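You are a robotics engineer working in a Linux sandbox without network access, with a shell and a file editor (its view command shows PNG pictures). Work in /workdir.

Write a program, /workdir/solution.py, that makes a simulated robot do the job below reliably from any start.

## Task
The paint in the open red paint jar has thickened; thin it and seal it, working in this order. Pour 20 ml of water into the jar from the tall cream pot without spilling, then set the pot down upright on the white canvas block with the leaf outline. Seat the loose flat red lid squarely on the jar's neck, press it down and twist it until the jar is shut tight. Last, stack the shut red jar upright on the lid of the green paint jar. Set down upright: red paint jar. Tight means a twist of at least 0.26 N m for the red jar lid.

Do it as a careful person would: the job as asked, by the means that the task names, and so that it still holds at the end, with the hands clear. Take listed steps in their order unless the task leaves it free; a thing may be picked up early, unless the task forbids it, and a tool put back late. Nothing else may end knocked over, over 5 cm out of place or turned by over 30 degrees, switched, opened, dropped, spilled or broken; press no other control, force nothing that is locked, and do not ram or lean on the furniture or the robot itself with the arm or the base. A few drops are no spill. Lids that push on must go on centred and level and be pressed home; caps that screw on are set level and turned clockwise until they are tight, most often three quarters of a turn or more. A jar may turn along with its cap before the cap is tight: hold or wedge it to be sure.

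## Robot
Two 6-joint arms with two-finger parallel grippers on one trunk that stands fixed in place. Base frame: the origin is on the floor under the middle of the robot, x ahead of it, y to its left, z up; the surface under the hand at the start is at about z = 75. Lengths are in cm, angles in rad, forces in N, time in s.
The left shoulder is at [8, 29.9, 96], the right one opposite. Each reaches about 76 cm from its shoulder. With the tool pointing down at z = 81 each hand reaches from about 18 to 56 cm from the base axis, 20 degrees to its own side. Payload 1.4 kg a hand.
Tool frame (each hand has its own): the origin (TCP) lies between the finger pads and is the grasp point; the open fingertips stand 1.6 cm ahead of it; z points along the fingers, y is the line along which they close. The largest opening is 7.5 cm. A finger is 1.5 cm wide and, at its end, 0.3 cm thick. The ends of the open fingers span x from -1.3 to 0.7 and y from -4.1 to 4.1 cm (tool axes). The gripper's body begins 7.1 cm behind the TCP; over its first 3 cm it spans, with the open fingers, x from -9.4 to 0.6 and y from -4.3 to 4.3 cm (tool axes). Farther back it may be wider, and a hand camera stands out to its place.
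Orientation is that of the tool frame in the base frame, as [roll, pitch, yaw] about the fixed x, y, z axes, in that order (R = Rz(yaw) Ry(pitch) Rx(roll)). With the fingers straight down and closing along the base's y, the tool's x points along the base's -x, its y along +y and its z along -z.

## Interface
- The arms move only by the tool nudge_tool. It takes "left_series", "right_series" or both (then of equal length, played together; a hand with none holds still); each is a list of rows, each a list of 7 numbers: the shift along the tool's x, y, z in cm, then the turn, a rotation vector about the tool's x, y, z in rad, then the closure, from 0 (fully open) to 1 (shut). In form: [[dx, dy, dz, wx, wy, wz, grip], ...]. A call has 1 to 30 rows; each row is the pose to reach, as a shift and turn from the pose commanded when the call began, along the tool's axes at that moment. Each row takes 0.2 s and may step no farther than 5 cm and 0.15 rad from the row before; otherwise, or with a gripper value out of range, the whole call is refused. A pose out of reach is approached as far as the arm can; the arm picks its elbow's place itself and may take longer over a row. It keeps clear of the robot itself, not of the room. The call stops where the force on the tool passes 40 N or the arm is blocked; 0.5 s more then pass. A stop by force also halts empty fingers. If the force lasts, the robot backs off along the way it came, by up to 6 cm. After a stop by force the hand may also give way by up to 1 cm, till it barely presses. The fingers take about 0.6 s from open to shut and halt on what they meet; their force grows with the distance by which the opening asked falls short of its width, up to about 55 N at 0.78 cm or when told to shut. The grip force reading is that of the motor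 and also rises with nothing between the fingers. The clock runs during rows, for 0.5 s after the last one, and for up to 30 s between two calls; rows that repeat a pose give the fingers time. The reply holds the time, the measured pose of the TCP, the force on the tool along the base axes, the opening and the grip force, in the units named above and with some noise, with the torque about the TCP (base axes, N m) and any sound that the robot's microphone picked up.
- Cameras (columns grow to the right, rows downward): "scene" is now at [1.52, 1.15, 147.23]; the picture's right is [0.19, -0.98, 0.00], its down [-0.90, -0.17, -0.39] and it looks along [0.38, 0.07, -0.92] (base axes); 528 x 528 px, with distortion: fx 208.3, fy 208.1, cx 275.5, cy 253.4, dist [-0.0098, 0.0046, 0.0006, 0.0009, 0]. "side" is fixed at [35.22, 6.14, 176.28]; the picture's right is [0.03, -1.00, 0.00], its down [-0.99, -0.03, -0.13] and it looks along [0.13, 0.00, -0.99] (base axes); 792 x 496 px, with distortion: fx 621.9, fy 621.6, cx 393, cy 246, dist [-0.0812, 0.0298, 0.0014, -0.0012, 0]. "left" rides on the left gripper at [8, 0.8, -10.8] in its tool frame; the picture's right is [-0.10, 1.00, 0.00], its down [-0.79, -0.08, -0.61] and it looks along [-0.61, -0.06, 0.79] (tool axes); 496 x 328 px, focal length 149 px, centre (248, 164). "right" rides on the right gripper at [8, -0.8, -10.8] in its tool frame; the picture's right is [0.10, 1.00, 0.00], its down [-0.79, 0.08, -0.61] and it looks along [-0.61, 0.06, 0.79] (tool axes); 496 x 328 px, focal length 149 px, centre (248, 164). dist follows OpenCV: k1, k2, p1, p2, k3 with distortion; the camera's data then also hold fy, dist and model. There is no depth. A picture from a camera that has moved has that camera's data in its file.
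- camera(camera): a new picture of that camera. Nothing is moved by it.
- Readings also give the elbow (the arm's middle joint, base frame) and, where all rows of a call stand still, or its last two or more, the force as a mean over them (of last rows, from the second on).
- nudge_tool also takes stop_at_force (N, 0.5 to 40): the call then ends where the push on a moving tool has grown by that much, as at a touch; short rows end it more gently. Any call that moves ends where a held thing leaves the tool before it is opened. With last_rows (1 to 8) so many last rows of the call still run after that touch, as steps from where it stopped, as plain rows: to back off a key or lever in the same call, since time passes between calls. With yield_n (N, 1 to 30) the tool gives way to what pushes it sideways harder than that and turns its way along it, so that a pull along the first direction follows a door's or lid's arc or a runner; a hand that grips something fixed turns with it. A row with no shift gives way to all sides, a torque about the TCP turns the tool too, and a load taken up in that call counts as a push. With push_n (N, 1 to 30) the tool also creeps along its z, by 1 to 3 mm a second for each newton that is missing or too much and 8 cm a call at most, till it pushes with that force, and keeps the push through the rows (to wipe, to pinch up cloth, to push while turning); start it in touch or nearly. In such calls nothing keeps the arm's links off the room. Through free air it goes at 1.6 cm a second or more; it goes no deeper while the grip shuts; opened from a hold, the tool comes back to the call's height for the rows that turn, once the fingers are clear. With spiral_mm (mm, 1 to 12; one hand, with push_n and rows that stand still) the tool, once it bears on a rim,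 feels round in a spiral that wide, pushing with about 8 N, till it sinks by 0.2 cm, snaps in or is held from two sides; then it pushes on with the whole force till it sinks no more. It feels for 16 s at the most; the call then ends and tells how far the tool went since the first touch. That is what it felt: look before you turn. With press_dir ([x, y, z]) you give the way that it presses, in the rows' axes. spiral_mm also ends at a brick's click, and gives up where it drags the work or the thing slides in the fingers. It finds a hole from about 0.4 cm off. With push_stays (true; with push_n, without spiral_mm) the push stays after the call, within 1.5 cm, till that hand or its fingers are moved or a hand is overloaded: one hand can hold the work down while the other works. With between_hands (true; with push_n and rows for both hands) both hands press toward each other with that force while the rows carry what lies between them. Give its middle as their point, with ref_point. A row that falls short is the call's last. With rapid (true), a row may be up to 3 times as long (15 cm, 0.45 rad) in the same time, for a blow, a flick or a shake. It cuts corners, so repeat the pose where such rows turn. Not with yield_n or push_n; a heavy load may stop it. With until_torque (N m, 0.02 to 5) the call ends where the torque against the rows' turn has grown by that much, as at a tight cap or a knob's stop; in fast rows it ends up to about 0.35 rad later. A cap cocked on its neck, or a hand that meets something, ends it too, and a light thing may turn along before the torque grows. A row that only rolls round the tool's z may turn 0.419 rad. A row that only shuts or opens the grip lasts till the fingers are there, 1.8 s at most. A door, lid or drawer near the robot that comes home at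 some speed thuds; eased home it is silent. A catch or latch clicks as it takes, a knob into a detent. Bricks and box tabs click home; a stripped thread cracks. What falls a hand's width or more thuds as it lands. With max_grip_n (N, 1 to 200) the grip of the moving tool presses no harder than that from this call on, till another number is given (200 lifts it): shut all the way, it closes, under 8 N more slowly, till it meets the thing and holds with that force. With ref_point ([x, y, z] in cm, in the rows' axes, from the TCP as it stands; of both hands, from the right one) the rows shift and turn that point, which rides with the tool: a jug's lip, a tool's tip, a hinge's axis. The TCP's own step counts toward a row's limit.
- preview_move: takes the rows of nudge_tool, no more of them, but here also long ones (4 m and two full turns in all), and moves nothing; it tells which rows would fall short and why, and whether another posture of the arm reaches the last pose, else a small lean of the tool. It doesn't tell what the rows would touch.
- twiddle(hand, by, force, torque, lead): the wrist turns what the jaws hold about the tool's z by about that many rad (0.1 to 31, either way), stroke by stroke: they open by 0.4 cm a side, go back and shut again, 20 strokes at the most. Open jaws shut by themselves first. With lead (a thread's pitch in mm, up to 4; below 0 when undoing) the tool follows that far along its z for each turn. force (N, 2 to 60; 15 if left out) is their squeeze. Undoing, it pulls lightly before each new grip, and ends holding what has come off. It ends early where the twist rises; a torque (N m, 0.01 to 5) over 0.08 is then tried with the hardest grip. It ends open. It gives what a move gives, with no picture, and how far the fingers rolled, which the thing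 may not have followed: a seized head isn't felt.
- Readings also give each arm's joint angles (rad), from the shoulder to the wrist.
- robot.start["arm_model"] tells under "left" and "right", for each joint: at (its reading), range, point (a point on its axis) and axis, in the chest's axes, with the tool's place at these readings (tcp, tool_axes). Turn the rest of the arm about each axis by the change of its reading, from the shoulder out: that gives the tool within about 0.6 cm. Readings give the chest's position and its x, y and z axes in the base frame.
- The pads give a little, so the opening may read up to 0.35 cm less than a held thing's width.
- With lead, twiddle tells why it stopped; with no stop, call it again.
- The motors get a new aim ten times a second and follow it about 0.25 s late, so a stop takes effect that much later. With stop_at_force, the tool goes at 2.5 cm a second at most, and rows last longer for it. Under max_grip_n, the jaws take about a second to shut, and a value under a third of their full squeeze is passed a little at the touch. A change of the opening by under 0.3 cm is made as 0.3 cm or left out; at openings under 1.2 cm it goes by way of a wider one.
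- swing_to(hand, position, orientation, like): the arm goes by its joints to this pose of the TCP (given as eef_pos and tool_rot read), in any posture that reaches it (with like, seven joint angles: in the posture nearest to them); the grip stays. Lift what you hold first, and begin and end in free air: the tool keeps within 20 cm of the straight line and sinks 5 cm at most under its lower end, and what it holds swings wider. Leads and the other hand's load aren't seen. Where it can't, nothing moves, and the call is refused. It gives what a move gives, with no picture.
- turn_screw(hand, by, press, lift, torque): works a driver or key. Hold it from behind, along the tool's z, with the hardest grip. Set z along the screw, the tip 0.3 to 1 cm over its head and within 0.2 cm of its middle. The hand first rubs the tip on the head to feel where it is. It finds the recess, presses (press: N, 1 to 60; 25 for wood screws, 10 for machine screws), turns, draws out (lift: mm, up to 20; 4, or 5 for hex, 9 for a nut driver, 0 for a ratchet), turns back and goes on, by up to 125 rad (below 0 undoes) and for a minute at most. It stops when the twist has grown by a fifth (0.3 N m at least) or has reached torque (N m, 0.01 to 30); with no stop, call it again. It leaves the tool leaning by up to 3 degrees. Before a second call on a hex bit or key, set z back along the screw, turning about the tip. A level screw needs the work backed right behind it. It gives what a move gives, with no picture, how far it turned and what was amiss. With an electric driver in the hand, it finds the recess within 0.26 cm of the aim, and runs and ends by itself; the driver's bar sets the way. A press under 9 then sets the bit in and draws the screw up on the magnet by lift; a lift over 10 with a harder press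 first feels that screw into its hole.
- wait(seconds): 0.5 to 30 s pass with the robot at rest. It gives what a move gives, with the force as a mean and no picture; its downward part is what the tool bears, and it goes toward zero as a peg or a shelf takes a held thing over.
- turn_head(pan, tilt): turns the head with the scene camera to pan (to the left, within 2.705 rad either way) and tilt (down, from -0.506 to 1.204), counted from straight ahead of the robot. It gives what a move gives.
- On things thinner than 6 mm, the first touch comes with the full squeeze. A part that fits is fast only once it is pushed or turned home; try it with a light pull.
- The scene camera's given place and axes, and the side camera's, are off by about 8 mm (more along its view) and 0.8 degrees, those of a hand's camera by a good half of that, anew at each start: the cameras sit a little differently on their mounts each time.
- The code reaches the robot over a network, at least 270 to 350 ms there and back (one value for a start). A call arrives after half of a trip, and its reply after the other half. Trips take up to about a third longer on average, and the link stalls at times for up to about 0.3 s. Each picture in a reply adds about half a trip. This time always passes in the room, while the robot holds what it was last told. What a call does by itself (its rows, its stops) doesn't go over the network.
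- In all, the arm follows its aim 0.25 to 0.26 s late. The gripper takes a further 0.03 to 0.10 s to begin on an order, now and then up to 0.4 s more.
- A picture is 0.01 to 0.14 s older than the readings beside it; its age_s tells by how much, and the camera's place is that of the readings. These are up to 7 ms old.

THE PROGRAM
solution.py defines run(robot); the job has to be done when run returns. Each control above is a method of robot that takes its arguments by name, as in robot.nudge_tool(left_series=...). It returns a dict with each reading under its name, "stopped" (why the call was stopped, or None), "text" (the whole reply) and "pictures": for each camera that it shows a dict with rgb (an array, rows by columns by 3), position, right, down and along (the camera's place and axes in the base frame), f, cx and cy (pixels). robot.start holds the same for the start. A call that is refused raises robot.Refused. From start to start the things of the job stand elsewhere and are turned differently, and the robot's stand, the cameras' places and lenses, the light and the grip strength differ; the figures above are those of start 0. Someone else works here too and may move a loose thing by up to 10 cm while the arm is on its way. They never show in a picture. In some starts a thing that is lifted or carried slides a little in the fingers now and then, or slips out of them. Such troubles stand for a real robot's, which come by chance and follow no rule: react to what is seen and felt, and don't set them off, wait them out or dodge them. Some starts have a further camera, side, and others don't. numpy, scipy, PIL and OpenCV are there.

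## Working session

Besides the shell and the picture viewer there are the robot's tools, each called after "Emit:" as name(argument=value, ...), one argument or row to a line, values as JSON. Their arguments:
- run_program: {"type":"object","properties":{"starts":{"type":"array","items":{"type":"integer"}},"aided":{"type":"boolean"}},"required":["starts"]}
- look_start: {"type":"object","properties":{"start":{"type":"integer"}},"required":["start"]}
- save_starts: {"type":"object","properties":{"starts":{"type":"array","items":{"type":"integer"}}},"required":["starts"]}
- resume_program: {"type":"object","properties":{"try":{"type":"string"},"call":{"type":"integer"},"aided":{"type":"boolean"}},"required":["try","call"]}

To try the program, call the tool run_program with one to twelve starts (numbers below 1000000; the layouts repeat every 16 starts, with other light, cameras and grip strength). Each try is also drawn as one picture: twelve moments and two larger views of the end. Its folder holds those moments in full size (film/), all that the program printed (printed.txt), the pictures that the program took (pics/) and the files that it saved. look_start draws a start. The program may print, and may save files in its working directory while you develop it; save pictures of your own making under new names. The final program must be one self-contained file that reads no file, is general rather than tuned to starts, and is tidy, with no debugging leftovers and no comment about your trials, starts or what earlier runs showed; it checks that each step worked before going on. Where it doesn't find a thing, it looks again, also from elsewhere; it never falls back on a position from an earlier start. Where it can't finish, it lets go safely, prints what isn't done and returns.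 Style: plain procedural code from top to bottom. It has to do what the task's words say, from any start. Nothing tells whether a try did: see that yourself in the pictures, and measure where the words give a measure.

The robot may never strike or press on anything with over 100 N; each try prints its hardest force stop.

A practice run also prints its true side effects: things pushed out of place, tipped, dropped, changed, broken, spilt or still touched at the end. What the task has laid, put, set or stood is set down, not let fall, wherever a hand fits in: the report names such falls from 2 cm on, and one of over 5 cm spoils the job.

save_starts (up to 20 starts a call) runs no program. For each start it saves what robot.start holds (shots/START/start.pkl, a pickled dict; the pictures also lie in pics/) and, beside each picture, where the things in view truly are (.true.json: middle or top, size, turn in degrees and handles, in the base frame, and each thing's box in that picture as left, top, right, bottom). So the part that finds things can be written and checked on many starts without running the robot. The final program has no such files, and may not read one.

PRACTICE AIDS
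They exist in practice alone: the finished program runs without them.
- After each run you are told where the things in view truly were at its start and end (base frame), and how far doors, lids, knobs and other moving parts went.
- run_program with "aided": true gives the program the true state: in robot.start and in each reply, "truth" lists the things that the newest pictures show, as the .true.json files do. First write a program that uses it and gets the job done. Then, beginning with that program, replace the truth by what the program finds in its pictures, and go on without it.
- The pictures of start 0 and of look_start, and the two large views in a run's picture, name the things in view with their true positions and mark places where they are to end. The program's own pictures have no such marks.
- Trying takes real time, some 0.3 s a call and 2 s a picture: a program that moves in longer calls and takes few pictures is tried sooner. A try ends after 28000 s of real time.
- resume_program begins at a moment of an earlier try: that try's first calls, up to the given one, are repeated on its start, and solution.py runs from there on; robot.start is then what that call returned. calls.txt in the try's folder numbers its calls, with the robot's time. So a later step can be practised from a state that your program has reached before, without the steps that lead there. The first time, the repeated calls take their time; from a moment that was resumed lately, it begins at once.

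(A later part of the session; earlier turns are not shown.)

```bash
cd /workdir/dev; cat p5_hand.py p6_survey.py
```

```text
# ---------------------------------------------------------------- taking things and setting them down

APPROACH, CARRYING_HEIGHT, CARRYING_SPEED = 7.5, 1.3, 7.0


def lookout(arm, thing, near):
    """A pose close to `near` from which the hand's camera looks down on a thing with nothing in between."""
    top, load = thing.foot + thing.height * UP, arm.load
    heading, back, rise, pitch = choices(np.r_[HEADINGS, near[3]], (-6, -3, 0, 4, 8), (4, 6, 8) if load else (6, 8),
                                         [load.pitch] if load else (0.8, 1.0, 1.3, np.pi / 2))
    places = top + rise[:, None] * UP - back[:, None] * level_way(heading)
    poses, axes = placing_pose(load, places, heading) if load else poses_at(places, heading, pitch), tool_axes(heading, pitch)
    eyes = poses[:, :3] + axes @ arm.mount[0]
    flatness = np.maximum(0.8 - np.arctan2(eyes[:, 2] - top[2], length(eyes[:, :2] - top[:2])), 0)
    costs = 2 * abs(wrapped(heading - near[3])) + abs(pitch - near[4]) + 0.2 * length(eyes - top) + (3 if load else 5) * flatness
    nearest = (thing.foot + UP if thing is JAR and not load else top) + thing.radius * level_way(heading_of(eyes - top))
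    middle, edge = [((point - eyes)[:, None] @ axes @ arm.mount[1])[:, 0] for point in (top, nearest)]
    usable = np.flatnonzero((middle[:, 1] < -0.1 * middle[:, 2]) & (edge[:, 1] > -1.03 * edge[:, 2]))
    for n in usable[np.argsort(costs[usable])]:
        lines = np.linspace(top + outline(thing.radius, thing.half, thing.yaw)[0][::4], eyes[n], 20)[1:]
        screens = solids(thing) + ([solid(places[n], load.thing.height, load.thing.radius)] if load else [])
        hidden = np.min([gap_to(body, lines) for body in screens], (0, 1)) < 0.2
        if (hidden.mean() < (0.4 if thing is CANVAS else 0.1)
                and merits(arm, poses[n, None, None], solids(), arm.opening, load, mate_balls(arm))[0] > 0.8):
            return poses[n]
    raise Trouble(f"the {arm.name} hand can't get a look at the {thing.name}")


def sight(arm, thing, near=None):
    """Look closely at a thing and correct its place.  Returns the view."""
    if not mate_of(arm).load:
        park(mate_of(arm))
    near = np.r_[thing.foot, heading_of(thing.foot - arm.base), 1.0] if near is None else near
    travel(arm, lookout(arm, thing, near), CARRYING_SPEED if arm.load else 14)
    pause()
    view = look(arm.name)
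    yaws = thing.yaw + np.array((-0.1, -0.05, 0, 0.05, 0.1) if thing is CANVAS else (0,))
    foot, score, yaw = max([(*locate(view, thing, thing.foot, yaw=yaw), yaw) for yaw in yaws], key=lambda fit: fit[1])
    print(f"sight {thing.name} {foot} moved {foot - thing.foot} score {score:.2f}")  #DEV
    if score < 0.2:
        raise Trouble(f"the {thing.name} isn't where it was")
    thing.foot, thing.yaw = foot, bare_side(view, foot) if thing is JAR else yaw
    return view


def check_still_there(arm, thing):
    """Make sure at the last moment that the hand's camera sees no bare wood where a thing should be."""
    view = look(arm.name)
    rim, outward = outline(thing.radius, thing.half, thing.yaw)
    places = thing.foot + min(thing.height, 1.6) * UP + np.linspace(0, rim - 1.3 * outward, 5)[1:]
    share = sample(colours_of(view.rgb).plain.astype(np.float32), project(view, places)).mean()
    print(f"wood on {thing.name} {share:.2f}")  #DEV
    if share > 0.3:
        raise Trouble(f"the {thing.name} isn't where it was")


def nearest_arms(place):
    return sorted(world.arms, key=lambda arm: length(place - arm.base))


def drawn_back(thing, poses, share=1.0):
    """Poses on the way by which the fingers come to a thing and leave it."""
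    way = tool_axes(poses[..., 3], np.minimum(poses[..., 4], thing.slant))[..., 2]
    return poses_at(poses[..., :3] - share * APPROACH * way, poses[..., 3], poses[..., 4])


def placing_pose(load, foot, heading):
    """The pose in which a load stands upright at `foot`."""
    return poses_at(foot - tool_axes(heading, load.pitch) @ load.foot, heading, load.pitch)


def handholds(arm, load, feet):
    """Merits, by place and heading, of taking up a load that stands at one of `feet`, or of leaving it there."""
    thing, poses = load.thing, placing_pose(load, np.array(feet)[:, None], HEADINGS)
    free = merits(arm, np.stack([drawn_back(thing, poses, share) for share in (0, 0.5, 1)], 2), solids(thing), thing.opening)
    laden = merits(arm, moved(poses, up=2)[:, :, None], solids(thing), load.width, load)
    awkward = 0.1 * abs(wrapped(HEADINGS - heading_of(poses[..., :3] - arm.base)))
    return np.minimum(free, laden) + 0.2 - awkward


def pick_up(arm, load, heading, lift=CARRYING_HEIGHT):
    """Take a thing in the planned way and lift it a little."""
    thing = load.thing
    set_jaws(arm, thing.opening)
    sight(arm, thing, placing_pose(load, thing.foot, heading))
    grasp = placing_pose(load, thing.foot, heading)
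    travel(arm, drawn_back(thing, grasp))
    if thing is not JAR:
        check_still_there(arm, thing)
    glide(arm, drawn_back(thing, grasp, 0.6), speed=6)
    settle(arm, drawn_back(thing, grasp, 0.6))
    glide(arm, grasp, speed=4)
    if settle(arm, grasp) > 0.8:
        raise Trouble(f"the {arm.name} hand didn't get to the {thing.name}")
    set_jaws(arm, 0)
    if not -0.6 < arm.opening - load.width < 0.3:
        raise Trouble(f"the {arm.name} hand missed the {thing.name}")
    arm.load, arm.weight = load, thing.weight
    glide(arm, moved(grasp, up=lift), speed=3)


def set_down(arm, foot, heading):
    """Stand what the hand holds at `foot`, let go and draw back."""
    thing, pose = arm.load.thing, placing_pose(arm.load, foot, heading)
    travel(arm, moved(pose, up=CARRYING_HEIGHT), CARRYING_SPEED)
    settle(arm, moved(pose, up=CARRYING_HEIGHT))
    if thing is POT and foot[2] > TABLE + 1:
        check_still_there(arm, CANVAS)
    glide(arm, moved(pose, up=0.2), speed=2)
    settle(arm, moved(pose, up=0.2), within=0.25, tries=2)
    bear(arm, -3)
    print(f"set down {thing.name}: {pose_of(arm) - pose}")  #DEV
    if pose_of(arm)[2] < pose[2] - 0.7:
        bear(arm, thing.weight)
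        glide(arm, moved(pose, up=CARRYING_HEIGHT), speed=4)
        raise Trouble(f"nothing took the weight of the {thing.name}")
    bear(arm, 0)
    arm.load, thing.foot = None, foot
    set_jaws(arm, thing.opening)
    glide(arm, *[drawn_back(thing, pose_of(arm), share) for share in (0.5, 1)], speed=5)


def bare_spots(thing, gap=3.0):
    """Places on the table within reach where a thing can stand with that gap all round."""
    spots = plane_grid((10, -60), (70, 60), 2, TABLE).reshape(-1, 3)
    gaps = np.min([map_value(world.bare, spots), *(gap_to(body, spots + 0.5 * UP) for body in solids(thing))], 0)
    return spots[gaps > thing.radius + gap]


def best_move(thing, start, feet, yaw=None):
    """The best way to carry a thing from `start`, or from the hand that has it, to one of `feet`, or None.

    The first of `feet` is preferred, and with `yaw` a way that leaves the thing turned so.
    """
    holder, best = held(thing) if start is None else None, None
    for arm in [holder] if holder else world.arms:
        for load in [arm.load] if holder else [make_load(thing, pitch, thing.grip) for pitch in thing.pitches]:
            taking = np.full(len(HEADINGS), 2.0) if holder else handholds(arm, load, [start])[0]
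            if taking.max() < 0:
                continue
            leaving = handholds(arm, load, feet) - 0.12 * length(feet - feet[0])[:, None]
            scores = taking[:, None, None] + leaving + 2
            if yaw is not None:
                scores = scores - np.maximum(abs(wrapped(thing.yaw + HEADINGS - HEADINGS[:, None] - yaw)) - 0.2, 0)[:, None]
            scores[(taking < 0)[:, None, None] | (leaving < -5)] = -9
            i, n, j = np.unravel_index(scores.argmax(), scores.shape)
            if scores.max() > (best.score if best else -9):
                best = SimpleNamespace(score=scores.max(), arm=arm, load=load, taking=HEADINGS[i], foot=feet[n], leaving=HEADINGS[j])
    return best


def take_for(thing, feet, yaw=None):
    """Get a thing into a hand that can stand it at one of `feet`, by way of a bare spot if need be.  Returns the move."""
    start = None if held(thing) else thing.foot
    move = best_move(thing, start, np.array(feet), yaw)
    if not move:
        here, spots = pose_of(held(thing))[:3] if held(thing) else thing.foot, bare_spots(thing)
        for spot in spots[np.argsort(length(spots - at_height(here, TABLE)) + 0.5 * length(spots - feet[0]))[:120:2]]:
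            if best_move(thing, start, spot[None]) and best_move(thing, spot, np.array(feet)):
                bring(thing, [spot])
                move = best_move(thing, thing.foot, np.array(feet), yaw)
                break
    if not move:
        raise Trouble(f"no hand can bring the {thing.name} to {np.round(feet[0], 1)}")
    if not held(thing):
        pick_up(move.arm, move.load, move.taking)
    return move


def bring(thing, feet, yaw=None):
    """Stand a thing at one of `feet`.  Returns the arm that did it."""
    move = take_for(thing, feet, yaw)
    set_down(move.arm, move.foot, move.leaving)
    return move.arm


# ---------------------------------------------------------------- surveying the table

def colours_of(rgb):
    """Where a picture is red, green, pale, white, wooden and plainly wooden, and how light it is."""
    red, blue = tints(cv2.GaussianBlur(rgb, (0, 0), 0.7))
    wood = wood_mask(rgb)
    light = np.log(rgb[..., 1] + 8.0)
    off = [image - (np.median(image[wood]) if wood.any() else 0) for image in (red, blue, light)]
    pale = (abs(red) < 0.22) & (blue > -0.33)
    return SimpleNamespace(red=(red > 0.4) & (red + blue > 0.25), green=red < -0.2, pale=pale, white=pale & (off[2] > 0.21),
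                           wood=wood, plain=wood & (abs(off[1]) < 0.22) & (off[2] < 0.3), light=light)


def chart_points(z=TABLE):
    return plane_grid(CHART_CORNER, CHART_END, CELL, z)


def charted(view, image, height=0.0):
    """A picture drawn onto the level plane at that height over the table."""
    return sample(image.astype(np.float32), project(view, chart_points(TABLE + height)))


def mean_between(chart, inner, outer, half=(0.0, 0.0), yaw=0.0):
    """A chart's mean at these distances round each cell, or round a rectangle centred there."""
    size = CELL * np.ceil((outer + np.hypot(*half)) / CELL)
    local = plane_grid((-size, -size), (size + CELL / 2, size + CELL / 2), CELL, 0) @ about(2, yaw)
    distance = length(np.maximum(abs(local[..., :2]) - half, 0))
    kernel = (distance >= inner) & (distance <= outer)
    return cv2.filter2D(chart, -1, kernel / kernel.sum())


def hull_of(pixels, shape):
    hull = cv2.convexHull(np.round(pixels).astype(np.int32))
    return cv2.fillConvexPoly(np.zeros(shape[:2], np.uint8), hull, 1) > 0


def covered_by(view, bodies, margin):
    """The pixels that solids cover in a picture."""
    mask = np.zeros(view.rgb.shape[:2], bool)
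    for body in bodies:
        rim = outline(0 if any(body.half) else 1, np.add(body.half, body.radius), body.yaw)
        rim = body.foot + rim[0] * (1 if any(body.half) else body.radius) + margin * rim[1]
        pixels = project(view, np.r_[rim, rim + body.height * UP])
        if pixels.min() > -1e4:
            mask |= hull_of(pixels, mask.shape)
    return mask


def robot_solids():
    """The trunk and the arms."""
    bodies = trunk()
    for arm in world.arms:
        upper = np.c_[np.linspace(arm.base, skeleton(arm, arm.joints)[0], 6), np.full(6, 6.0)]
        bodies += [solid(ball[:3] - ball[3] * UP, 2 * ball[3], ball[3])
                   for ball in np.r_[upper, arm_balls(arm, arm.joints, arm.opening, arm.load)]]
    return bodies


def place_scores(view, seen, thing):
    """How much (up to about 1) the colours round each cell fit a thing standing there, and the turn that fits best."""
    if thing is CANVAS:
        known = charted(view, ~covered_by(view, robot_solids(), 0.0), thing.height)
        white = known * charted(view, seen.white * 1.0 - seen.wood, thing.height)
        scores = np.array([sum(sign * mean_between(white, *band, thing.half, yaw) / (mean_between(known, *band, thing.half, yaw) + 0.15)
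                               for sign, band in ((0.7, (0, 0)), (-0.5, (0.5, 2)))) for yaw in HEADINGS[:18]])
        return scores.max(0), HEADINGS[scores.argmax(0)]
    if thing is POT:
        scores = mean_between(charted(view, seen.pale, thing.height), 0, 3.4) - mean_between(charted(view, seen.white, thing.height), 0, 2.7)
    elif thing is JAR and not world.capped:
        red = charted(view, seen.red & ~covered_by(view, [body for body in solids() if body is LID], 1.0), 2.5)
        scores = 1.3 * mean_between(red, 0, 2.7) - 4 * mean_between(red, 4.8, 6)
    else:
        colour = charted(view, seen.green if thing is GREEN else seen.red, thing.height)
        light = charted(view, seen.light, thing.height)
        uneven = np.sqrt(abs(mean_between(light ** 2, 0, 1.6) - mean_between(light, 0, 1.6) ** 2))
        scores = mean_between(colour, 0, 2.1) - mean_between(colour, 3.3, 4.3) - 2 * uneven
    return scores, np.full(scores.shape, thing.yaw)


def search(view, thing):
    """Look for a thing all over the table within the hands' reach.  Returns whether it was found."""
    points, found = chart_points(), []
    reach = np.min([length(points[..., :2] - arm.base[:2]) for arm in world.arms], 0)
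    scores, yaws = place_scores(view, colours_of(view.rgb), thing)
    scores = scores * (world.table > 0) * (reach < 72)
    for place in world.wrong_canvases if thing is CANVAS else []:
        scores[length(points - place) < 8] = 0
    while scores.max() > 0.55 and len(found) < 12:
        n = np.unravel_index(scores.argmax(), scores.shape)
        foot, rim = locate(view, thing, points[n], 1.5, yaws[n])
        if thing is CANVAS:
            found.append((scores[n] - reach[n] / 100, points[n], yaws[n]))
        elif thing is JAR and not world.capped:
            found.append((scores[n], points[n], yaws[n]))
        elif rim > 0.3:
            found.append((scores[n] + rim, foot, yaws[n]))
        scores[length(points - points[n]) < (12 if thing is CANVAS else 2)] = 0
    if found:
        _, thing.foot, thing.yaw = max(found, key=lambda entry: entry[0])
    return bool(found)


def chart_table(view):
    """Chart how far each cell lies within the table's top, which is the hull of the wood in a picture."""
    wood = ndimage.binary_opening(charted(view, wood_mask(view.rgb)) > 0.5, iterations=3)
    world.table = CELL * ndimage.distance_transform_edt(hull_of(np.argwhere(wood)[:, ::-1], wood.shape))


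def chart_clutter(view):
    """Chart how far each cell is from other things on the table, and from anything but bare table in plain view."""
    robot, things = covered_by(view, robot_solids(), 2.0), covered_by(view, solids()[len(trunk()):], 2.0)
    table = hull_of(project(view, chart_points()[world.table > 0]), robot.shape)
    strange = table & ~colours_of(view.rgb).plain & ~robot & ~things
    clutter = np.any([ndimage.binary_opening(charted(view, strange, z) > 0.5, iterations=4) for z in (0, 3, 6)], 0)
    world.clutter = CELL * ndimage.distance_transform_edt(~clutter) if clutter.any() else np.full(clutter.shape, 99.0)
    world.bare = CELL * ndimage.distance_transform_edt((world.table > 0) & ~clutter & (charted(view, ~robot) > 0.99))


def viewpoints(arm):
    """Poses from which a hand's camera sees the table from many sides."""
    reach, bearing, heading, pitch, z = np.array([
        (34, 0.35, 0.0, 1.45, 93), (40, 0.6, 0.95, 1.3, 91), (38, 0.75, -0.95, 1.4, 92), (53, 0.7, 0.0, 0.95, 91),
        (41, 0.6, -0.8, 0.9, 91), (42, 0.5, 0.7, 0.9, 91), (42, 0.85, 0.0, 1.5, 90)]).T
    places = at_height(arm.base, 0) + reach[:, None] * level_way(arm.sign * bearing) + z[:, None] * UP
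    return poses_at(places, arm.sign * (bearing + heading), pitch)


def sweep_to(arm, pose):
    """Go to a pose by the joints' shortest way, high over the table."""
    follow(arm, timed(arm, np.linspace(arm.joints, joints_for(arm, pose)[0], 12), 16))


def overview(pan=0.0):
    note(world.robot.turn_head(pan=pan, tilt=1.0))
    return look("scene")


def hand_views():
    """Pictures of the table from each hand's viewpoints in turn."""
    for arm in world.arms:
        for pose in viewpoints(arm):
            sweep_to(arm, pose)
            pause()
            yield look(arm.name)
        sweep_to(arm, parking_pose(arm))


def survey(things):
    """Find things on the table, from elsewhere if need be, and chart the rest."""
    for arm in world.arms:
        park(arm)
    first = overview()
    chart_table(first)
    for thing in things:
        thing.foot = None
    for view in chain([first], map(overview, (-0.5, 0.5)), hand_views()):
        missing = [thing.name for thing in things if thing.foot is None and not search(view, thing)]
        if not missing:
            break
    for arm in world.arms:
        park(arm)
    chart_clutter(first)
    if missing:
        raise Trouble("not found: " + ", ".join(missing))
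```

```bash
cd /workdir/dev; cat p7_pour.py p8_gauge.py p8_seal.py p9_run.py
```

```text
# ---------------------------------------------------------------- pouring

TILTS = np.array([0.0, 0.3, 0.6, 0.9, 1.15, 1.3, 1.47])


def pouring_poses(load, foot, heading, swing, tilt, gap=0.0):
    """Poses that roll the held pot over the near rim of the jar at `foot`, till its lip is low over the mouth."""
    tilt = np.asarray(tilt, float)
    heading = heading - swing * np.interp(tilt, (0, 0.9), (1, 0))
    gap, overhang = gap + np.interp(tilt, (0, 1.15), (1.5, 0.7)), np.interp(tilt, (0, 1.15, 1.5), (5.7, 3.4, 2.85))
    ahead = overhang * np.sin(tilt) - gap * np.cos(tilt) - 2.6
    up = overhang * np.cos(tilt) + gap * np.sin(tilt) + JAR.height
    lip = foot + ahead[..., None] * level_way(heading) + up[..., None] * UP
    in_hand = load.foot + np.array([POT.radius, 0, POT.height]) @ tool_axes(0, load.pitch)
    return poses_at(lip - tool_axes(heading, load.pitch + tilt) @ in_hand, heading, load.pitch + tilt)


def watching_pose(arm, foot, side, others):
    """A pose from which the camera looks level at the jar from that side, clear of the other arm's balls, or None."""
    distance, height, askew, pitch = choices((15, 18, 21, 24), (4.0, 5.5), (-0.75, -0.55, 0.55, 0.75), (0.5, 0.65, 0.8))
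    eyes = foot + distance[:, None] * level_way(side) + height[:, None] * UP
    poses = poses_at(eyes - tool_axes(side + np.pi + askew, pitch) @ arm.mount[0], side + np.pi + askew, pitch)
    bodies = solids(JAR, POT)
    scores = merits(arm, poses[:, None], solids(JAR) + [solid(foot, JAR.height, JAR.radius + 1)], 0.0, others=others)
    lines = np.linspace(foot + 2 * UP + 2.5 * AROUND[::12, None], eyes, 12).transpose(2, 0, 1, 3).reshape(len(eyes), -1, 3)
    clear = np.min([gap_to(body, lines).min(1) for body in bodies], 0) > 0.3
    scores = np.where(clear & (scores > 1.2), scores + 4 - distance * np.cos(askew) / 6 - height / 10, 0)
    return poses[scores.argmax()] if scores.max() > 0 else None


def pouring_plan(pourer, load, foot, bare):
    """How to pour into the jar at `foot` while the other hand watches it, from near the heading `bare` if given; or None."""
    headings, swings = choices(HEADINGS, (-0.8, -0.4, 0.0, 0.4, 0.8))
    poses = pouring_poses(load, foot, headings[:, None], swings[:, None], TILTS)
    scores = merits(pourer, poses, solids(JAR, POT), load.width, load) - 0.1 * abs(swings)
    for n in np.argsort(-scores)[:min(4, (scores > 1.0).sum())]:
        others = arm_balls(pourer, joints_for(pourer, poses[n])[0], load.width, load) + (0, 0, 0, ARM_MARGIN)
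        sides = headings[n] + np.array([0.7, -0.7, 0.95, -0.95, 0.5, -0.5])
        if bare is not None:
            sides = [side for side in sorted(sides, key=lambda side: abs(wrapped(side - bare))) if abs(wrapped(side - bare)) < 0.6]
        for side in sides:
            watching = watching_pose(mate_of(pourer), foot, side, others)
            if watching is not None:
                return SimpleNamespace(pourer=pourer, load=load, foot=foot, heading=headings[n], swing=swings[n], side=side, watching=watching)
    return None


def work_spots(capper):
    """Bare spots for the jar, those first that suit both the hand that will cap it and the other one."""
    spots = bare_spots(JAR)
    misfit = abs(length(spots[:, :2] - capper.base[:2]) - 41) + abs(length(spots[:, :2] - mate_of(capper).base[:2]) - 47)
    return spots[np.argsort(misfit)[:80]]


def canvas_places():
    """Places on the canvas for the pot, the middle first."""
    along, across = choices((0, -1.5, 1.5, -3, 3), (0, -1.3, 1.3))
    return CANVAS.foot + np.c_[along, across, np.full(len(along), CANVAS.height)] @ about(2, CANVAS.yaw).T


def plan_pouring():
    """Choose the hand and grip for the pot and the place and turn for the jar, as it stands if that will do."""
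    grips = []
    for arm in world.arms:
        for pitch in POT.pitches[:3]:
            load = make_load(POT, pitch, POT.grip)
            taking, leaving = handholds(arm, load, [POT.foot])[0], handholds(arm, load, canvas_places())
            if taking.max() > 0.8:
                grips.append((taking.max() + max(leaving.max(), 0) - pitch - length(CANVAS.foot - arm.base) / 100, arm, load, HEADINGS[taking.argmax()]))
    places = [(JAR.foot, JAR.yaw)] + [(spot, None) for spot in work_spots(nearest_arms(LID.foot)[0])]
    for _, arm, load, taking in sorted(grips, key=lambda grip: -grip[0]):
        for foot, bare in places:
            plan = pouring_plan(arm, load, foot, bare)
            if plan:
                plan.taking, plan.ready = taking, bare is not None
                return plan
    raise Trouble("no way to pour from the pot into the jar")


# ---------------------------------------------------------------- watching the jar fill

HEIGHTS = np.arange(0.8, 3.4, 0.02)
WANTED = 20.0
FLOW = 250.0                                # what leaves the pot for each rad of further tilt
BORE = 24.0                                 # the jar's inner cross-section, in square cm


def jar_shift(view):
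    """How far, across the view and up, a level picture shows the jar's red ring from where it should be."""
    across = level_way(heading_of(view.position - JAR.foot) + np.pi / 2)
    aside, up = choices(np.arange(-1, 1, 0.04), np.arange(-0.6, 0.6, 0.015))
    shifts = aside[:, None] * across + up[:, None] * UP
    ring = JAR.foot + shifts[:, None] + 4.7 * UP + 2.45 * AROUND[::2]
    red = (view.rgb.astype(np.float32) @ np.float32((1, -1, 0)))[..., None]
    ends = JAR.foot + shifts[:, None] + 4.7 * UP + np.array([-2.85, 2.85])[:, None] * across
    scores = sample_finely(red, project(view, ring)).mean((1, 2)) - 0.3 * sample_finely(red, project(view, ends)).mean((1, 2))
    scores -= 0.5 * sum(sample_finely(red, project(view, ring + rise * UP)).mean((1, 2)) for rise in (-0.45, 0.45))
    print(f"ring {shifts[scores.argmax()]} {scores.max():.0f}")  #DEV
    if scores.max() < 12:
        raise Trouble("the red jar isn't where it was")
    return shifts[scores.argmax()]


def liquid_level(view):
    """The height at which the liquid meets the dark back of the label, seen through the jar's bare side."""
    ways = level_way(heading_of(JAR.foot - view.position) + np.linspace(-0.75, 0.75, 25))
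    wall = JAR.foot + jar_shift(view) + 2.7 * ways + HEIGHTS[:, None, None] * UP
    glow = sample_finely(view.rgb.astype(np.float32), project(view, wall)) @ (2, -1, 0)
    steps = -ndimage.gaussian_filter1d(np.median(glow, 1), 3, axis=0, order=1)
    near = steps * (abs(HEIGHTS - HEIGHTS[steps.argmax()]) < 0.2)
    print(f"step {steps.max():.1f} next {(steps - near).max():.1f}")  #DEV
    return np.average(HEIGHTS, weights=np.maximum(near - 0.4 * near.max(), 0))


def pot_shift(view, arm):
    """How far the held pot has slid between the fingers, in the tool frame, from where a picture shows its rim; and a score."""
    position, axes = forward(arm, arm.joints)
    upright = axes @ tool_axes(0, arm.load.pitch).T
    ahead, up = choices(np.arange(-2, 2, 0.05), np.arange(-2, 2, 0.05))
    shifts = np.c_[ahead, 0 * up, up] @ upright.T
    mouths = position + axes @ arm.load.foot + POT.height * upright[:, 2] + shifts[:, None]
    light = np.log(view.rgb.astype(np.float32) + 8)
    inside, rim, outside = [sample_finely(light, project(view, mouths + radius * AROUND @ upright.T)) for radius in (3.0, 3.35, 3.7)]
    edges = np.minimum((rim - inside).mean(-1), length(rim - outside))
    scores = np.tanh(edges / 0.15).mean(1) - 0.03 * length(shifts)
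    world.dbg = mouths[scores.argmax()] + 3.36 * AROUND @ upright.T  #DEV
    return shifts[scores.argmax()] @ axes, scores.max()


def pour(plan):
    """Tip the held pot step by step till the level in the jar has risen by what is still missing."""
    arm, watcher = plan.pourer, mate_of(plan.pourer)
    set_jaws(watcher, 0)
    travel(watcher, plan.watching)
    travel(arm, pouring_poses(arm.load, JAR.foot, plan.heading, plan.swing, 0, gap=0.6), CARRYING_SPEED)
    pause()
    before, levels = world.poured, [liquid_level(look(watcher.name))]
    try:
        glide(arm, *pouring_poses(arm.load, JAR.foot, plan.heading, plan.swing, TILTS[1:5], gap=0.8), speed=10)
        pause()
        view = look(watcher.name)
        levels.append(liquid_level(view))
        shift, score = pot_shift(view, arm)
        print(f"pot shift {shift @ tool_axes(0, arm.load.pitch).T} score {score:.2f}")  #DEV
        if score > 0.3:
            arm.load.foot = arm.load.foot + shift
        tilt = 1.2
        glide(arm, pouring_poses(arm.load, JAR.foot, plan.heading, plan.swing, tilt), speed=4)
        settle(arm, pouring_poses(arm.load, JAR.foot, plan.heading, plan.swing, tilt))
        while world.poured < WANTED - 1.2:
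            tilt += np.clip((WANTED - world.poured) / FLOW, 0.008, 0.04)
            if tilt > 1.65:
                raise Trouble("no more water comes from the pot")
            glide(arm, pouring_poses(arm.load, JAR.foot, plan.heading, plan.swing, tilt), speed=6)
            pause(2.5)
            level = liquid_level(look(watcher.name))
            if level < np.mean(levels) + 0.07 and world.poured == before:
                levels.append(level)
            else:
                world.poured = before + BORE * (level - np.mean(levels))
            print(f"tilt {tilt:.3f} is {pose_of(arm)[4] - arm.load.pitch:.3f} level {level:.2f} poured {world.poured:.1f}")  #DEV
    finally:
        if arm.load:
            tilts = TILTS[TILTS < pose_of(arm)[4] - arm.load.pitch - 0.05][::-1]
            glide(arm, *pouring_poses(arm.load, JAR.foot, plan.heading, plan.swing, np.r_[tilts, 0], gap=0.6), speed=12)
    pause(1.0)
    world.poured = before + BORE * (liquid_level(look(watcher.name)) - np.mean(levels))
    print(f"poured {world.poured:.0f} ml")
    park(watcher)


# ---------------------------------------------------------------- shutting the jar

SEAT = 4.9                                  # the height of the shut lid's lower edge over the jar's foot
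STROKE = np.linspace(1.7, -1.7, 7)          # the hand's headings in a clockwise stroke, from the arm's bearing
TIGHT = 0.6                                 # the twist to be read, in N m: what is asked for, the wrists' friction and a reserve


def twist_merits(arm, feet):
    """Merits of making a whole stroke on the lid of the jar at each of `feet`."""
    headings = heading_of(feet - arm.base)[:, None] + STROKE
    return merits(arm, poses_at(feet[:, None] + 8 * UP, headings, np.pi / 2), solids(JAR, LID), LID.opening)


def choose_capper():
    """The hand that takes the lid from above and twists it on.  Lid and jar are moved where that needs it."""
    load = make_load(LID, np.pi / 2, LID.grip)
    for _ in range(3):
        arms = [arm for arm in nearest_arms(JAR.foot) if handholds(arm, load, [LID.foot]).max() > 0]
        for arm in arms:
            if twist_merits(arm, JAR.foot[None])[0] > 1.1:
                return arm, load
        if arms:
            spots = work_spots(arms[0])
            bring(JAR, spots[twist_merits(arms[0], spots) > 1.5][:1])
        else:
            bring(LID, work_spots(nearest_arms(LID.foot)[0])[:20])
    raise Trouble("no hand reaches both the lid and the jar from above")


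def seat_lid(arm):
    """Lower the held lid squarely onto the jar's neck and press it down."""
    heading = heading_of(JAR.foot - arm.base) + STROKE[0]
    view = sight(arm, JAR, poses_at(JAR.foot, heading, np.pi / 2))
    position, axes = forward(arm, view.joints)
    foot, score = locate(view, LID, position + axes @ arm.load.foot, reach=1.0)
    print(f"lid in hand {(foot - position) @ axes} {score:.2f}")  #DEV
    if score > 0.2:
        arm.load.foot = (foot - position) @ axes
    seated = placing_pose(arm.load, JAR.foot + SEAT * UP, heading)
    travel(arm, moved(seated, up=3), CARRYING_SPEED)
    glide(arm, moved(seated, up=1.6), speed=3)
    settle(arm, moved(seated, up=1.6), within=0.08)
    glide(arm, moved(seated, up=0.4), speed=2)
    bear(arm, -8)
    print(f"lid pressed {pose_of(arm) - seated}")  #DEV
    if pose_of(arm)[2] > seated[2] + 0.6:
        bear(arm, LID.weight)
        glide(arm, moved(seated, up=3), speed=4)
        raise Trouble("the lid didn't go down on the neck")


def regrip(arm, pose):
    """Let go of the lid, turn back to a pose and take the lid again."""
    load, arm.load = arm.load, None
    set_jaws(arm, LID.opening)
    glide(arm, pose, speed=20)
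    settle(arm, pose)
    set_jaws(arm, 0)
    if not -0.6 < arm.opening - load.width < 0.3:
        raise Trouble(f"the {arm.name} hand missed the lid")
    arm.load = load


def screw_on(arm):
    """Turn the seated lid down its thread in two strokes; the hand then has the jar by its lid."""
    headings = heading_of(JAR.foot - arm.base) + STROKE
    for press in (8, 18):
        bear(arm, -press)
        z = pose_of(arm)[2]
        poses = placing_pose(arm.load, JAR.foot, headings)
        glide(arm, *moved(poses, up=z - poses[0, 2])[1:], speed=18, slack=True)
        print(f"twisted: z {z:.2f} -> {pose_of(arm)[2]:.2f} T {arm.torque} F {arm.force}")  #DEV
        bear(arm, 0)
        if not world.capped:
            mark_capped(arm)
            regrip(arm, placing_pose(arm.load, JAR.foot, headings[0]))


def lid_hold():
    """The jar, held from above by its lid."""
    load = make_load(JAR, np.pi / 2, SEAT + LID.grip)
    load.width = 2 * LID.radius
    return load


def mark_capped(arm):
    """From now on jar and lid are one thing."""
    world.capped, LID.foot, arm.load = True, None, lid_hold()
    JAR.height, JAR.rims = SEAT + LID.height, [(LID.radius, SEAT + LID.height, SEAT, 1)]


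def meeting(capper):
    """Where to lift the jar by its lid, and the pose in which the other hand, level, can then take its body."""
    holder, bodies = mate_of(capper), solids(JAR)
    x, y = choices(np.arange(-12, 13, 3), np.arange(-12, 13, 3))
    for foot in (JAR.foot + np.c_[x, y, np.full(len(x), 9.0)])[np.argsort(np.hypot(x, y))]:
        holds = poses_at(foot + 1.7 * UP, HEADINGS, 0.1)
        twists = placing_pose(capper.load, foot, HEADINGS[:, None] + (0.8, 0.35, -0.1, -0.6))
        scores = np.minimum(merits(holder, np.stack([moved(holds, back=back) for back in (0, 4.5, 9)], 1), bodies, FULL_OPENING) + 0.7,
                            merits(capper, twists, bodies, LID.opening))
        for n in np.argsort(-scores)[:(scores > 1.4).sum()]:
            others = arm_balls(capper, joints_for(capper, twists[n])[0], LID.opening).reshape(-1, 4)
            balls = arm_balls(holder, joints_for(holder, holds[n])[0], FULL_OPENING)
            if (cdist(balls[:, :3], others[:, :3]) - balls[:, 3:] - others[:, 3]).min() > 0.6 and map_value(world.table, foot[None]) > 4:
                return foot, holds[n]
    raise Trouble("the hands can't meet at the jar")


def tighten(capper):
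    """Lift the jar by its lid, hold its body with the other hand and twist till the lid is tight."""
    holder = mate_of(capper)
    foot, hold = meeting(capper)
    print(f"meeting {foot} {hold}")  #DEV
    first = placing_pose(capper.load, foot, hold[3] + 0.8)
    regrip(capper, placing_pose(capper.load, JAR.foot, first[3]))
    set_jaws(holder, FULL_OPENING)
    capper.weight = JAR.weight
    glide(capper, moved(pose_of(capper), up=CARRYING_HEIGHT), speed=3)
    travel(capper, first, CARRYING_SPEED)
    settle(capper, first)
    travel(holder, moved(hold, back=9))
    glide(holder, moved(hold, back=4.5), speed=5)
    settle(holder, moved(hold, back=4.5))
    glide(holder, hold, speed=4)
    settle(holder, hold, within=0.25)
    set_jaws(holder, 0)
    print(f"held {holder.opening} {capper.opening}")  #DEV
    if not -0.6 < holder.opening - 2 * JAR.radius < 0.3:
        raise Trouble(f"the {holder.name} hand missed the jar")
    for _ in range(3):
        turned = twist = 0.0
        while turned < 1.4 and twist < TIGHT:
            turned += 0.06 if twist > 0.25 else 0.14
            glide(capper, placing_pose(capper.load, foot, first[3] - turned), speed=4, slack=True)
            pause()
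            twist = (capper.torque[2] - holder.torque[2]) / 2
            print(f"turned {turned:.2f} twist {twist:.2f} {capper.torque[2]} {holder.torque[2]} F {capper.force}")  #DEV
        bear(capper, JAR.weight)
        if twist >= TIGHT:
            print(f"the lid is tight: {twist:.2f} N m read")
            set_jaws(holder, FULL_OPENING)
            glide(holder, moved(pose_of(holder), back=9), speed=5)
            return park(holder)
        regrip(capper, first)
    raise Trouble("the lid doesn't get tight")


# ---------------------------------------------------------------- the job

def wake_up(robot):
    """Clear the view, then find out from pictures of the table where the hands and cameras truly are."""
    world.robot = robot
    world.left, world.right = world.arms = [make_arm(name, robot.start) for name in ("left", "right")]
    for arm in world.arms:
        if pose_of(arm)[2] < 95:
            sweep_to(arm, pose_of(arm) + (-3, 0, 7, 0, 0))
        sweep_to(arm, parking_pose(arm))
    views = [overview()]
    for _ in range(2):
        views += hand_views()
        if calibrate(views):
            return
    raise Trouble("the pictures of the table don't agree")


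def check_canvas():
    """Make sure from close by that the canvas found is the one with the leaf."""
    if drawn_round(sight(nearest_arms(CANVAS.foot)[0], CANVAS), CANVAS):
        world.wrong_canvases.append(CANVAS.foot)
        raise Trouble("that canvas shows no leaf")


def ready_jar():
    """Stand the jar where it can be filled, its bare side towards the watching hand.  Returns the plan for pouring."""
    arm = nearest_arms(JAR.foot)[0]
    for _ in range(4):
        sight(arm, JAR)
        plan = plan_pouring()
        print(f"plan {plan.pourer.name} p{plan.load.pitch} {plan.foot} {plan.ready} h {plan.heading:.2f} sw {plan.swing} side {plan.side:.2f} bare {JAR.yaw:.2f}")  #DEV
        if plan.ready:
            return plan
        arm = bring(JAR, [plan.foot], plan.side)
    raise Trouble("the jar can't be stood ready for pouring")


def thin_paint():
    if world.poured < WANTED - 2.5:
        check_canvas()
        plan = ready_jar()
        sight(mate_of(plan.pourer), JAR, plan.watching)
        pick_up(plan.pourer, plan.load, plan.taking)
        pour(plan)
    if abs(world.poured - WANTED) > 2.5:
        print(f"the level shows {world.poured:.0f} ml instead of {WANTED:.0f} ml")


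def put_pot_away():
    arm = bring(POT, canvas_places())
    sight(arm, POT)
    print(f"pot on canvas at {(POT.foot - CANVAS.foot) @ about(2, CANVAS.yaw)}")  #DEV
    if (abs((POT.foot - CANVAS.foot) @ about(2, CANVAS.yaw))[:2] > np.subtract(CANVAS.half, POT.radius - 0.5)).any():
        raise Trouble("the pot doesn't stand wholly on the canvas")


def shut_jar():
    if world.capped:
        spots = work_spots(nearest_arms(JAR.foot)[0])
        arm = nearest_arms(JAR.foot)[0]
        if twist_merits(arm, JAR.foot[None])[0] < 1.1:
            bring(JAR, spots[twist_merits(arm, spots) > 1.5][:1])
        pick_up(arm, lid_hold(), heading_of(JAR.foot - arm.base), lift=0)
    else:
        arm, load = choose_capper()
        pick_up(arm, load, HEADINGS[handholds(arm, load, [LID.foot]).argmax()])
        seat_lid(arm)
        screw_on(arm)
    tighten(arm)


def stack_jar():
    move = take_for(JAR, [GREEN.foot + GREEN.height * UP])
    sight(move.arm, GREEN, placing_pose(move.arm.load, move.foot, move.leaving))
    set_down(move.arm, GREEN.foot + GREEN.height * UP, move.leaving)
    sight(move.arm, JAR)
    print(f"stacked off by {JAR.foot - GREEN.foot}")  #DEV
    if length(JAR.foot[:2] - GREEN.foot[:2]) > 1.5:
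        raise Trouble("the red jar doesn't stand in the middle of the green lid")


def back_off(arm):
    """Take an empty hand away from whatever it is at."""
    arm.weight = 0.0
    if arm.closure > 0 and arm.opening > 1:
        bear(arm, 0)
        set_jaws(arm, FULL_OPENING)
    if pose_of(arm)[2] < 92:
        for back, up in ((8, 0), (5, 0), (2, 4), (0, 6)):
            if joints_for(arm, moved(pose_of(arm), up, back))[1] > 0:
                return glide(arm, moved(pose_of(arm), up, back), speed=5, slack=True)


def put_back(arm):
    """Stand what a hand holds where it came from, or else on the nearest bare spot."""
    thing = arm.load.thing
    spots = bare_spots(thing, gap=2.0)
    bring(thing, [thing.foot, *spots[np.argsort(length(spots - thing.foot))[:15]]])


def make_safe():
    """Put down what is held and clear both hands, the empty ones first."""
    for arm in sorted(world.arms, key=lambda arm: arm.load is not None):
        for action in (put_back, put_back) * bool(arm.load) + (back_off, park):
            try:
                if bool(arm.load) == (action is put_back):
                    action(arm)
            except (Trouble, world.robot.Refused) as trouble:
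                print(trouble)


def run(robot):
    steps = [(thin_paint, "pouring 20 ml of water into the red jar", THINGS),
             (put_pot_away, "standing the pot on the leaf canvas", THINGS),
             (shut_jar, "shutting the red jar tight", [LID, JAR, GREEN]),
             (stack_jar, "stacking the red jar on the green jar", [JAR, GREEN])]
    troubles, surveyed = 0, False
    wake_up(robot)
    while steps and troubles < 8:
        step, _, things = steps[0]
        try:
            if not surveyed:
                survey([thing for thing in things if not (thing is LID and world.capped) and not held(thing)])
                surveyed = True
            step()
            steps.pop(0)
        except (Trouble, robot.Refused) as trouble:
            print(trouble)
            troubles, surveyed = troubles + 1, False
            make_safe()
    make_safe()
    print("not done: " + "; ".join(text for _, text, _ in steps) if steps else "done")
```

```bash
cd /workdir/dev; cat x0.py devwrap.py fake.py t32.py off.py
```

```text
for _t,_n in zip(THINGS,('red jar lid','red paint jar','brush pot','green paint jar','leaf canvas block')): _t.tname=_n
def foot(n):
    o=world.robot.truth[n]; return at_height(o['centre'],o['foot_top_z'][0])
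def tr(*things):
    T=world.robot.truth
    if T: print('   ',*[f"{t.name} {T[t.tname]['centre']} y{T[t.tname]['yaw']:.0f} t{T[t.tname]['tilt']} "+str({k:v for k,v in T[t.tname].items() if k not in('size','box','name','centre','yaw','tilt','foot_top_z')} or '') for t in things if t.tname in T])
def st(a,tag=''):
    p,R=forward(a,a.joints); print(tag,a.name[0],pose_of(a),'roll %.3f'%R[2,1],'F',a.force,'T',a.torque,'w',a.opening)
def dump(plan):
    """practice only: empty the pot onto the table, so that the spill report tells what was left"""
    R=plan.pourer; park(mate_of(R))
    for f in sorted(bare_spots(JAR,2),key=lambda f:length(f-at_height(pose_of(R),75))):
        if length(f-JAR.foot)<9: continue
        H,S=choices(HEADINGS,(-.8,0,.8)); T=np.r_[TILTS,1.7]
        m=merits(R,pouring_poses(R.load,f,H[:,None],S[:,None],T),solids(POT),7,R.load)
        if m.max()>0:
            P=pouring_poses(R.load,f,H[m.argmax()],S[m.argmax()],T); travel(R,P[0]); glide(R,*P[1:],speed=14); pause(4); return


# ================= dev wrapper: record / replay =================
import pickle as _pk, traceback as _tb, os as _os, time as _tm
class _Rec:
    def __init__(s, robot, replay=None):
        s.r=robot; s.log=[]; s.Refused=robot.Refused; s.start=robot.start; s.old=[]
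        if replay:
            D=_pk.load(open(f'/workdir/runs/{replay[0]}/log.pkl','rb')); s.start=D['start']; s.old=D['log'][:replay[1]]
        s.truth={o['name']:o for o in s.start.get('truth',[])}
    def __getattr__(s,name):
        def call(**kw):
            k=len(s.log)
            if k<len(s.old):
                e=s.old[k]
                if e['name']!=name: raise SystemExit(f'replay mismatch at {k+1}: {name} vs {e["name"]}')
                r=e['reply']
            else:
                try: r=getattr(s.r,name)(**kw)
                except s.Refused as x: r=x.args; print('  REFUSED',name,x)
            s.log.append(dict(name=name,kw=kw,reply=r))
            if isinstance(r,tuple): raise s.Refused(*r)
            for o in r.get('truth',[]): s.truth[o['name']]=o
            if k>=len(s.old):
                if r.get('stopped'): print(f'  [{k+1}] STOPPED',r['stopped'])
                for key in r:
                    if key not in _KNOWN and not any(key.endswith(e) for e in _ENDS): print(f'  [{k+1}]',key,':',r[key])
            return r
        return call
_KNOWN={'stopped','text','time_s','chest position','chest axes','head pan, tilt','truth','pictures','taken'}
_ENDS=('_eef_pos','_tool_rot','_ft_force','_ft_torque','_gripper_width','_gripper_force','joint angles','_elbow','mean force',"z of")
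_main=globals().get('experiment') or run
def run(robot):
    import builtins
    np.set_printoptions(precision=2,suppress=True,linewidth=200)
    rec=_Rec(robot,globals().get('REPLAY')); t=_tm.process_time()
    globals()['print']=lambda *a,**k: len(rec.log)>=len(rec.old) and builtins.print(f'#{len(rec.log)}',*a,**k)
    try: _main(rec)
    finally:
        _pk.dump(dict(start=rec.start,log=rec.log),open('log.pkl','wb')); print('cpu',round(_tm.process_time()-t))
import core,pickle,json,glob,numpy as np
from core import *
np.set_printoptions(precision=2,suppress=True,linewidth=200)
NAMES=dict(zip([t.name for t in THINGS],('red jar lid','red paint jar','brush pot','green paint jar','leaf canvas block')))
def layout(n):
    S=pickle.load(open(f'/workdir/shots/{n}/start.pkl','rb')); T={}
    for f in glob.glob(f'/workdir/shots/{n}/pics/*.true.json'):
        d=json.load(open(f)); d=d if isinstance(d,list) else d.get('things',d)
        for o in d: T[o['name']]=o
    world.left,world.right=world.arms=[make_arm(n,S) for n in('left','right')]
    for a in world.arms: a.joints=a.aim=joints_for(a,parking_pose(a))[0]
    for t in THINGS: t.foot=at_height(T[NAMES[t.name]]['centre'],75)
    CANVAS.yaw=np.radians(T['leaf canvas block']['yaw']); JAR.yaw=np.radians(T['red paint jar']['yaw']+90)
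    return S,T
import os
def charts(n):
    """table/clutter charts from a recorded run of the same layout, or a plain table"""
    import off,ds
    r=[r for r in ds.RUNS[:-1] if int(r.split('start')[1])%16==n]
    f=f'cache/chart{n}.pkl'
    if not os.path.exists(f):
        D,V,T=off.setup(r[0] if r else ds.RUNS[3 if n==13 else 6]); v=V[0]
        for a in world.arms: read_arm(a,D['log'][v.call-2]['reply'])
        for t in THINGS: t.foot=None
        chart_table(v); [search(v,t) for t in THINGS]; chart_clutter(v)
        pickle.dump((world.table,world.clutter,world.bare),open(f,'wb'))
    world.table,world.clutter,world.bare=pickle.load(open(f,'rb')); world.head_error=np.zeros(6)
from fake import *
import time
for n in range(16):
    charts(n); layout(n); t0=time.time()
    p=plan_pouring(); JAR.foot=p.foot; POT.foot=CANVAS.foot+1.6*UP
    load=make_load(LID,np.pi/2,LID.grip)
    s=f'{n} {p.pourer.name} {p.foot[:2]} '+' '.join(f'{a.name[0]} lid {handholds(a,load,[LID.foot]).max():.1f} tw {twist_merits(a,JAR.foot[None])[0]:.1f}' for a in world.arms)
    for a in world.arms:
        if twist_merits(a,JAR.foot[None])[0]>1.1:
            a.load=lid_hold(); LID.foot=None
            try: f,h=meeting(a); s+=f' | meet {a.name[0]} {f-JAR.foot} h {np.degrees(h[3]):.0f}'
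            except Trouble as e: s+=' | '+str(e)
            a.load=None
    print(s,'%.1f'%(time.time()-t0))
# offline helpers
import core,pickle,os,numpy as np,cv2
from core import *
from common import crop
np.set_printoptions(precision=2,suppress=True,linewidth=200)
def setup(run,ncal=15,cache=True):
    D=pickle.load(open(f'/workdir/runs/{run}/log.pkl','rb'))
    world.head_error=np.zeros(6); world.left,world.right=world.arms=[make_arm(n,D['start']) for n in('left','right')]
    V=[]; T={o['name']:o for o in D['start'].get('truth',[])}
    for k,e in enumerate(D['log']):
        if e['name']=='camera':
            v=make_view(e['kw']['camera'],e['reply']['pictures'][e['kw']['camera']]); v.call=k+1
            T=dict(T); T.update({o['name']:o for o in e['reply'].get('truth',[])}); v.truth=T; V.append(v)
    f=f'/workdir/dev/cache/{run}.pkl'; os.makedirs('/workdir/dev/cache',exist_ok=True)
    if cache and os.path.exists(f): apply_errors(pickle.load(open(f,'rb')),[])
    else:
        calibrate(V[:ncal])
        pickle.dump(np.r_[np.concatenate([np.r_[a.offsets,a.sag,a.mount[0]-a.read_mount[0],turn_vector(a.mount[1]@a.read_mount[1].T)] for a in world.arms]),world.head_error],open(f,'wb'))
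    for v in V: place_view(v)
    return D,V,T
def save(rows,name='m.png'):
    rows=[np.hstack(r) for r in rows]; w=max(r.shape[1] for r in rows)
    cv2.imwrite('/workdir/dev/'+name,np.vstack([cv2.copyMakeBorder(r,0,0,0,w-r.shape[1],0) for r in rows])[:,:,::-1])
def zoom(v,P,r,size,pts=(),im=None):
    c=project(v,np.asarray(P,float)) if len(P)==3 else np.array(P); out=crop(v.rgb if im is None else im,c,r,size)
    for Q,col in pts:
        for u in project(v,np.asarray(Q,float)).reshape(-1,2): cv2.circle(out,tuple(np.round((u-c+r)*size/(2*r)).astype(int).tolist()),1,col,-1)
    return out
def circ(c,r,z,n=40): return at_height(c,z)+r*level_way(np.arange(n)*2*np.pi/n)
```

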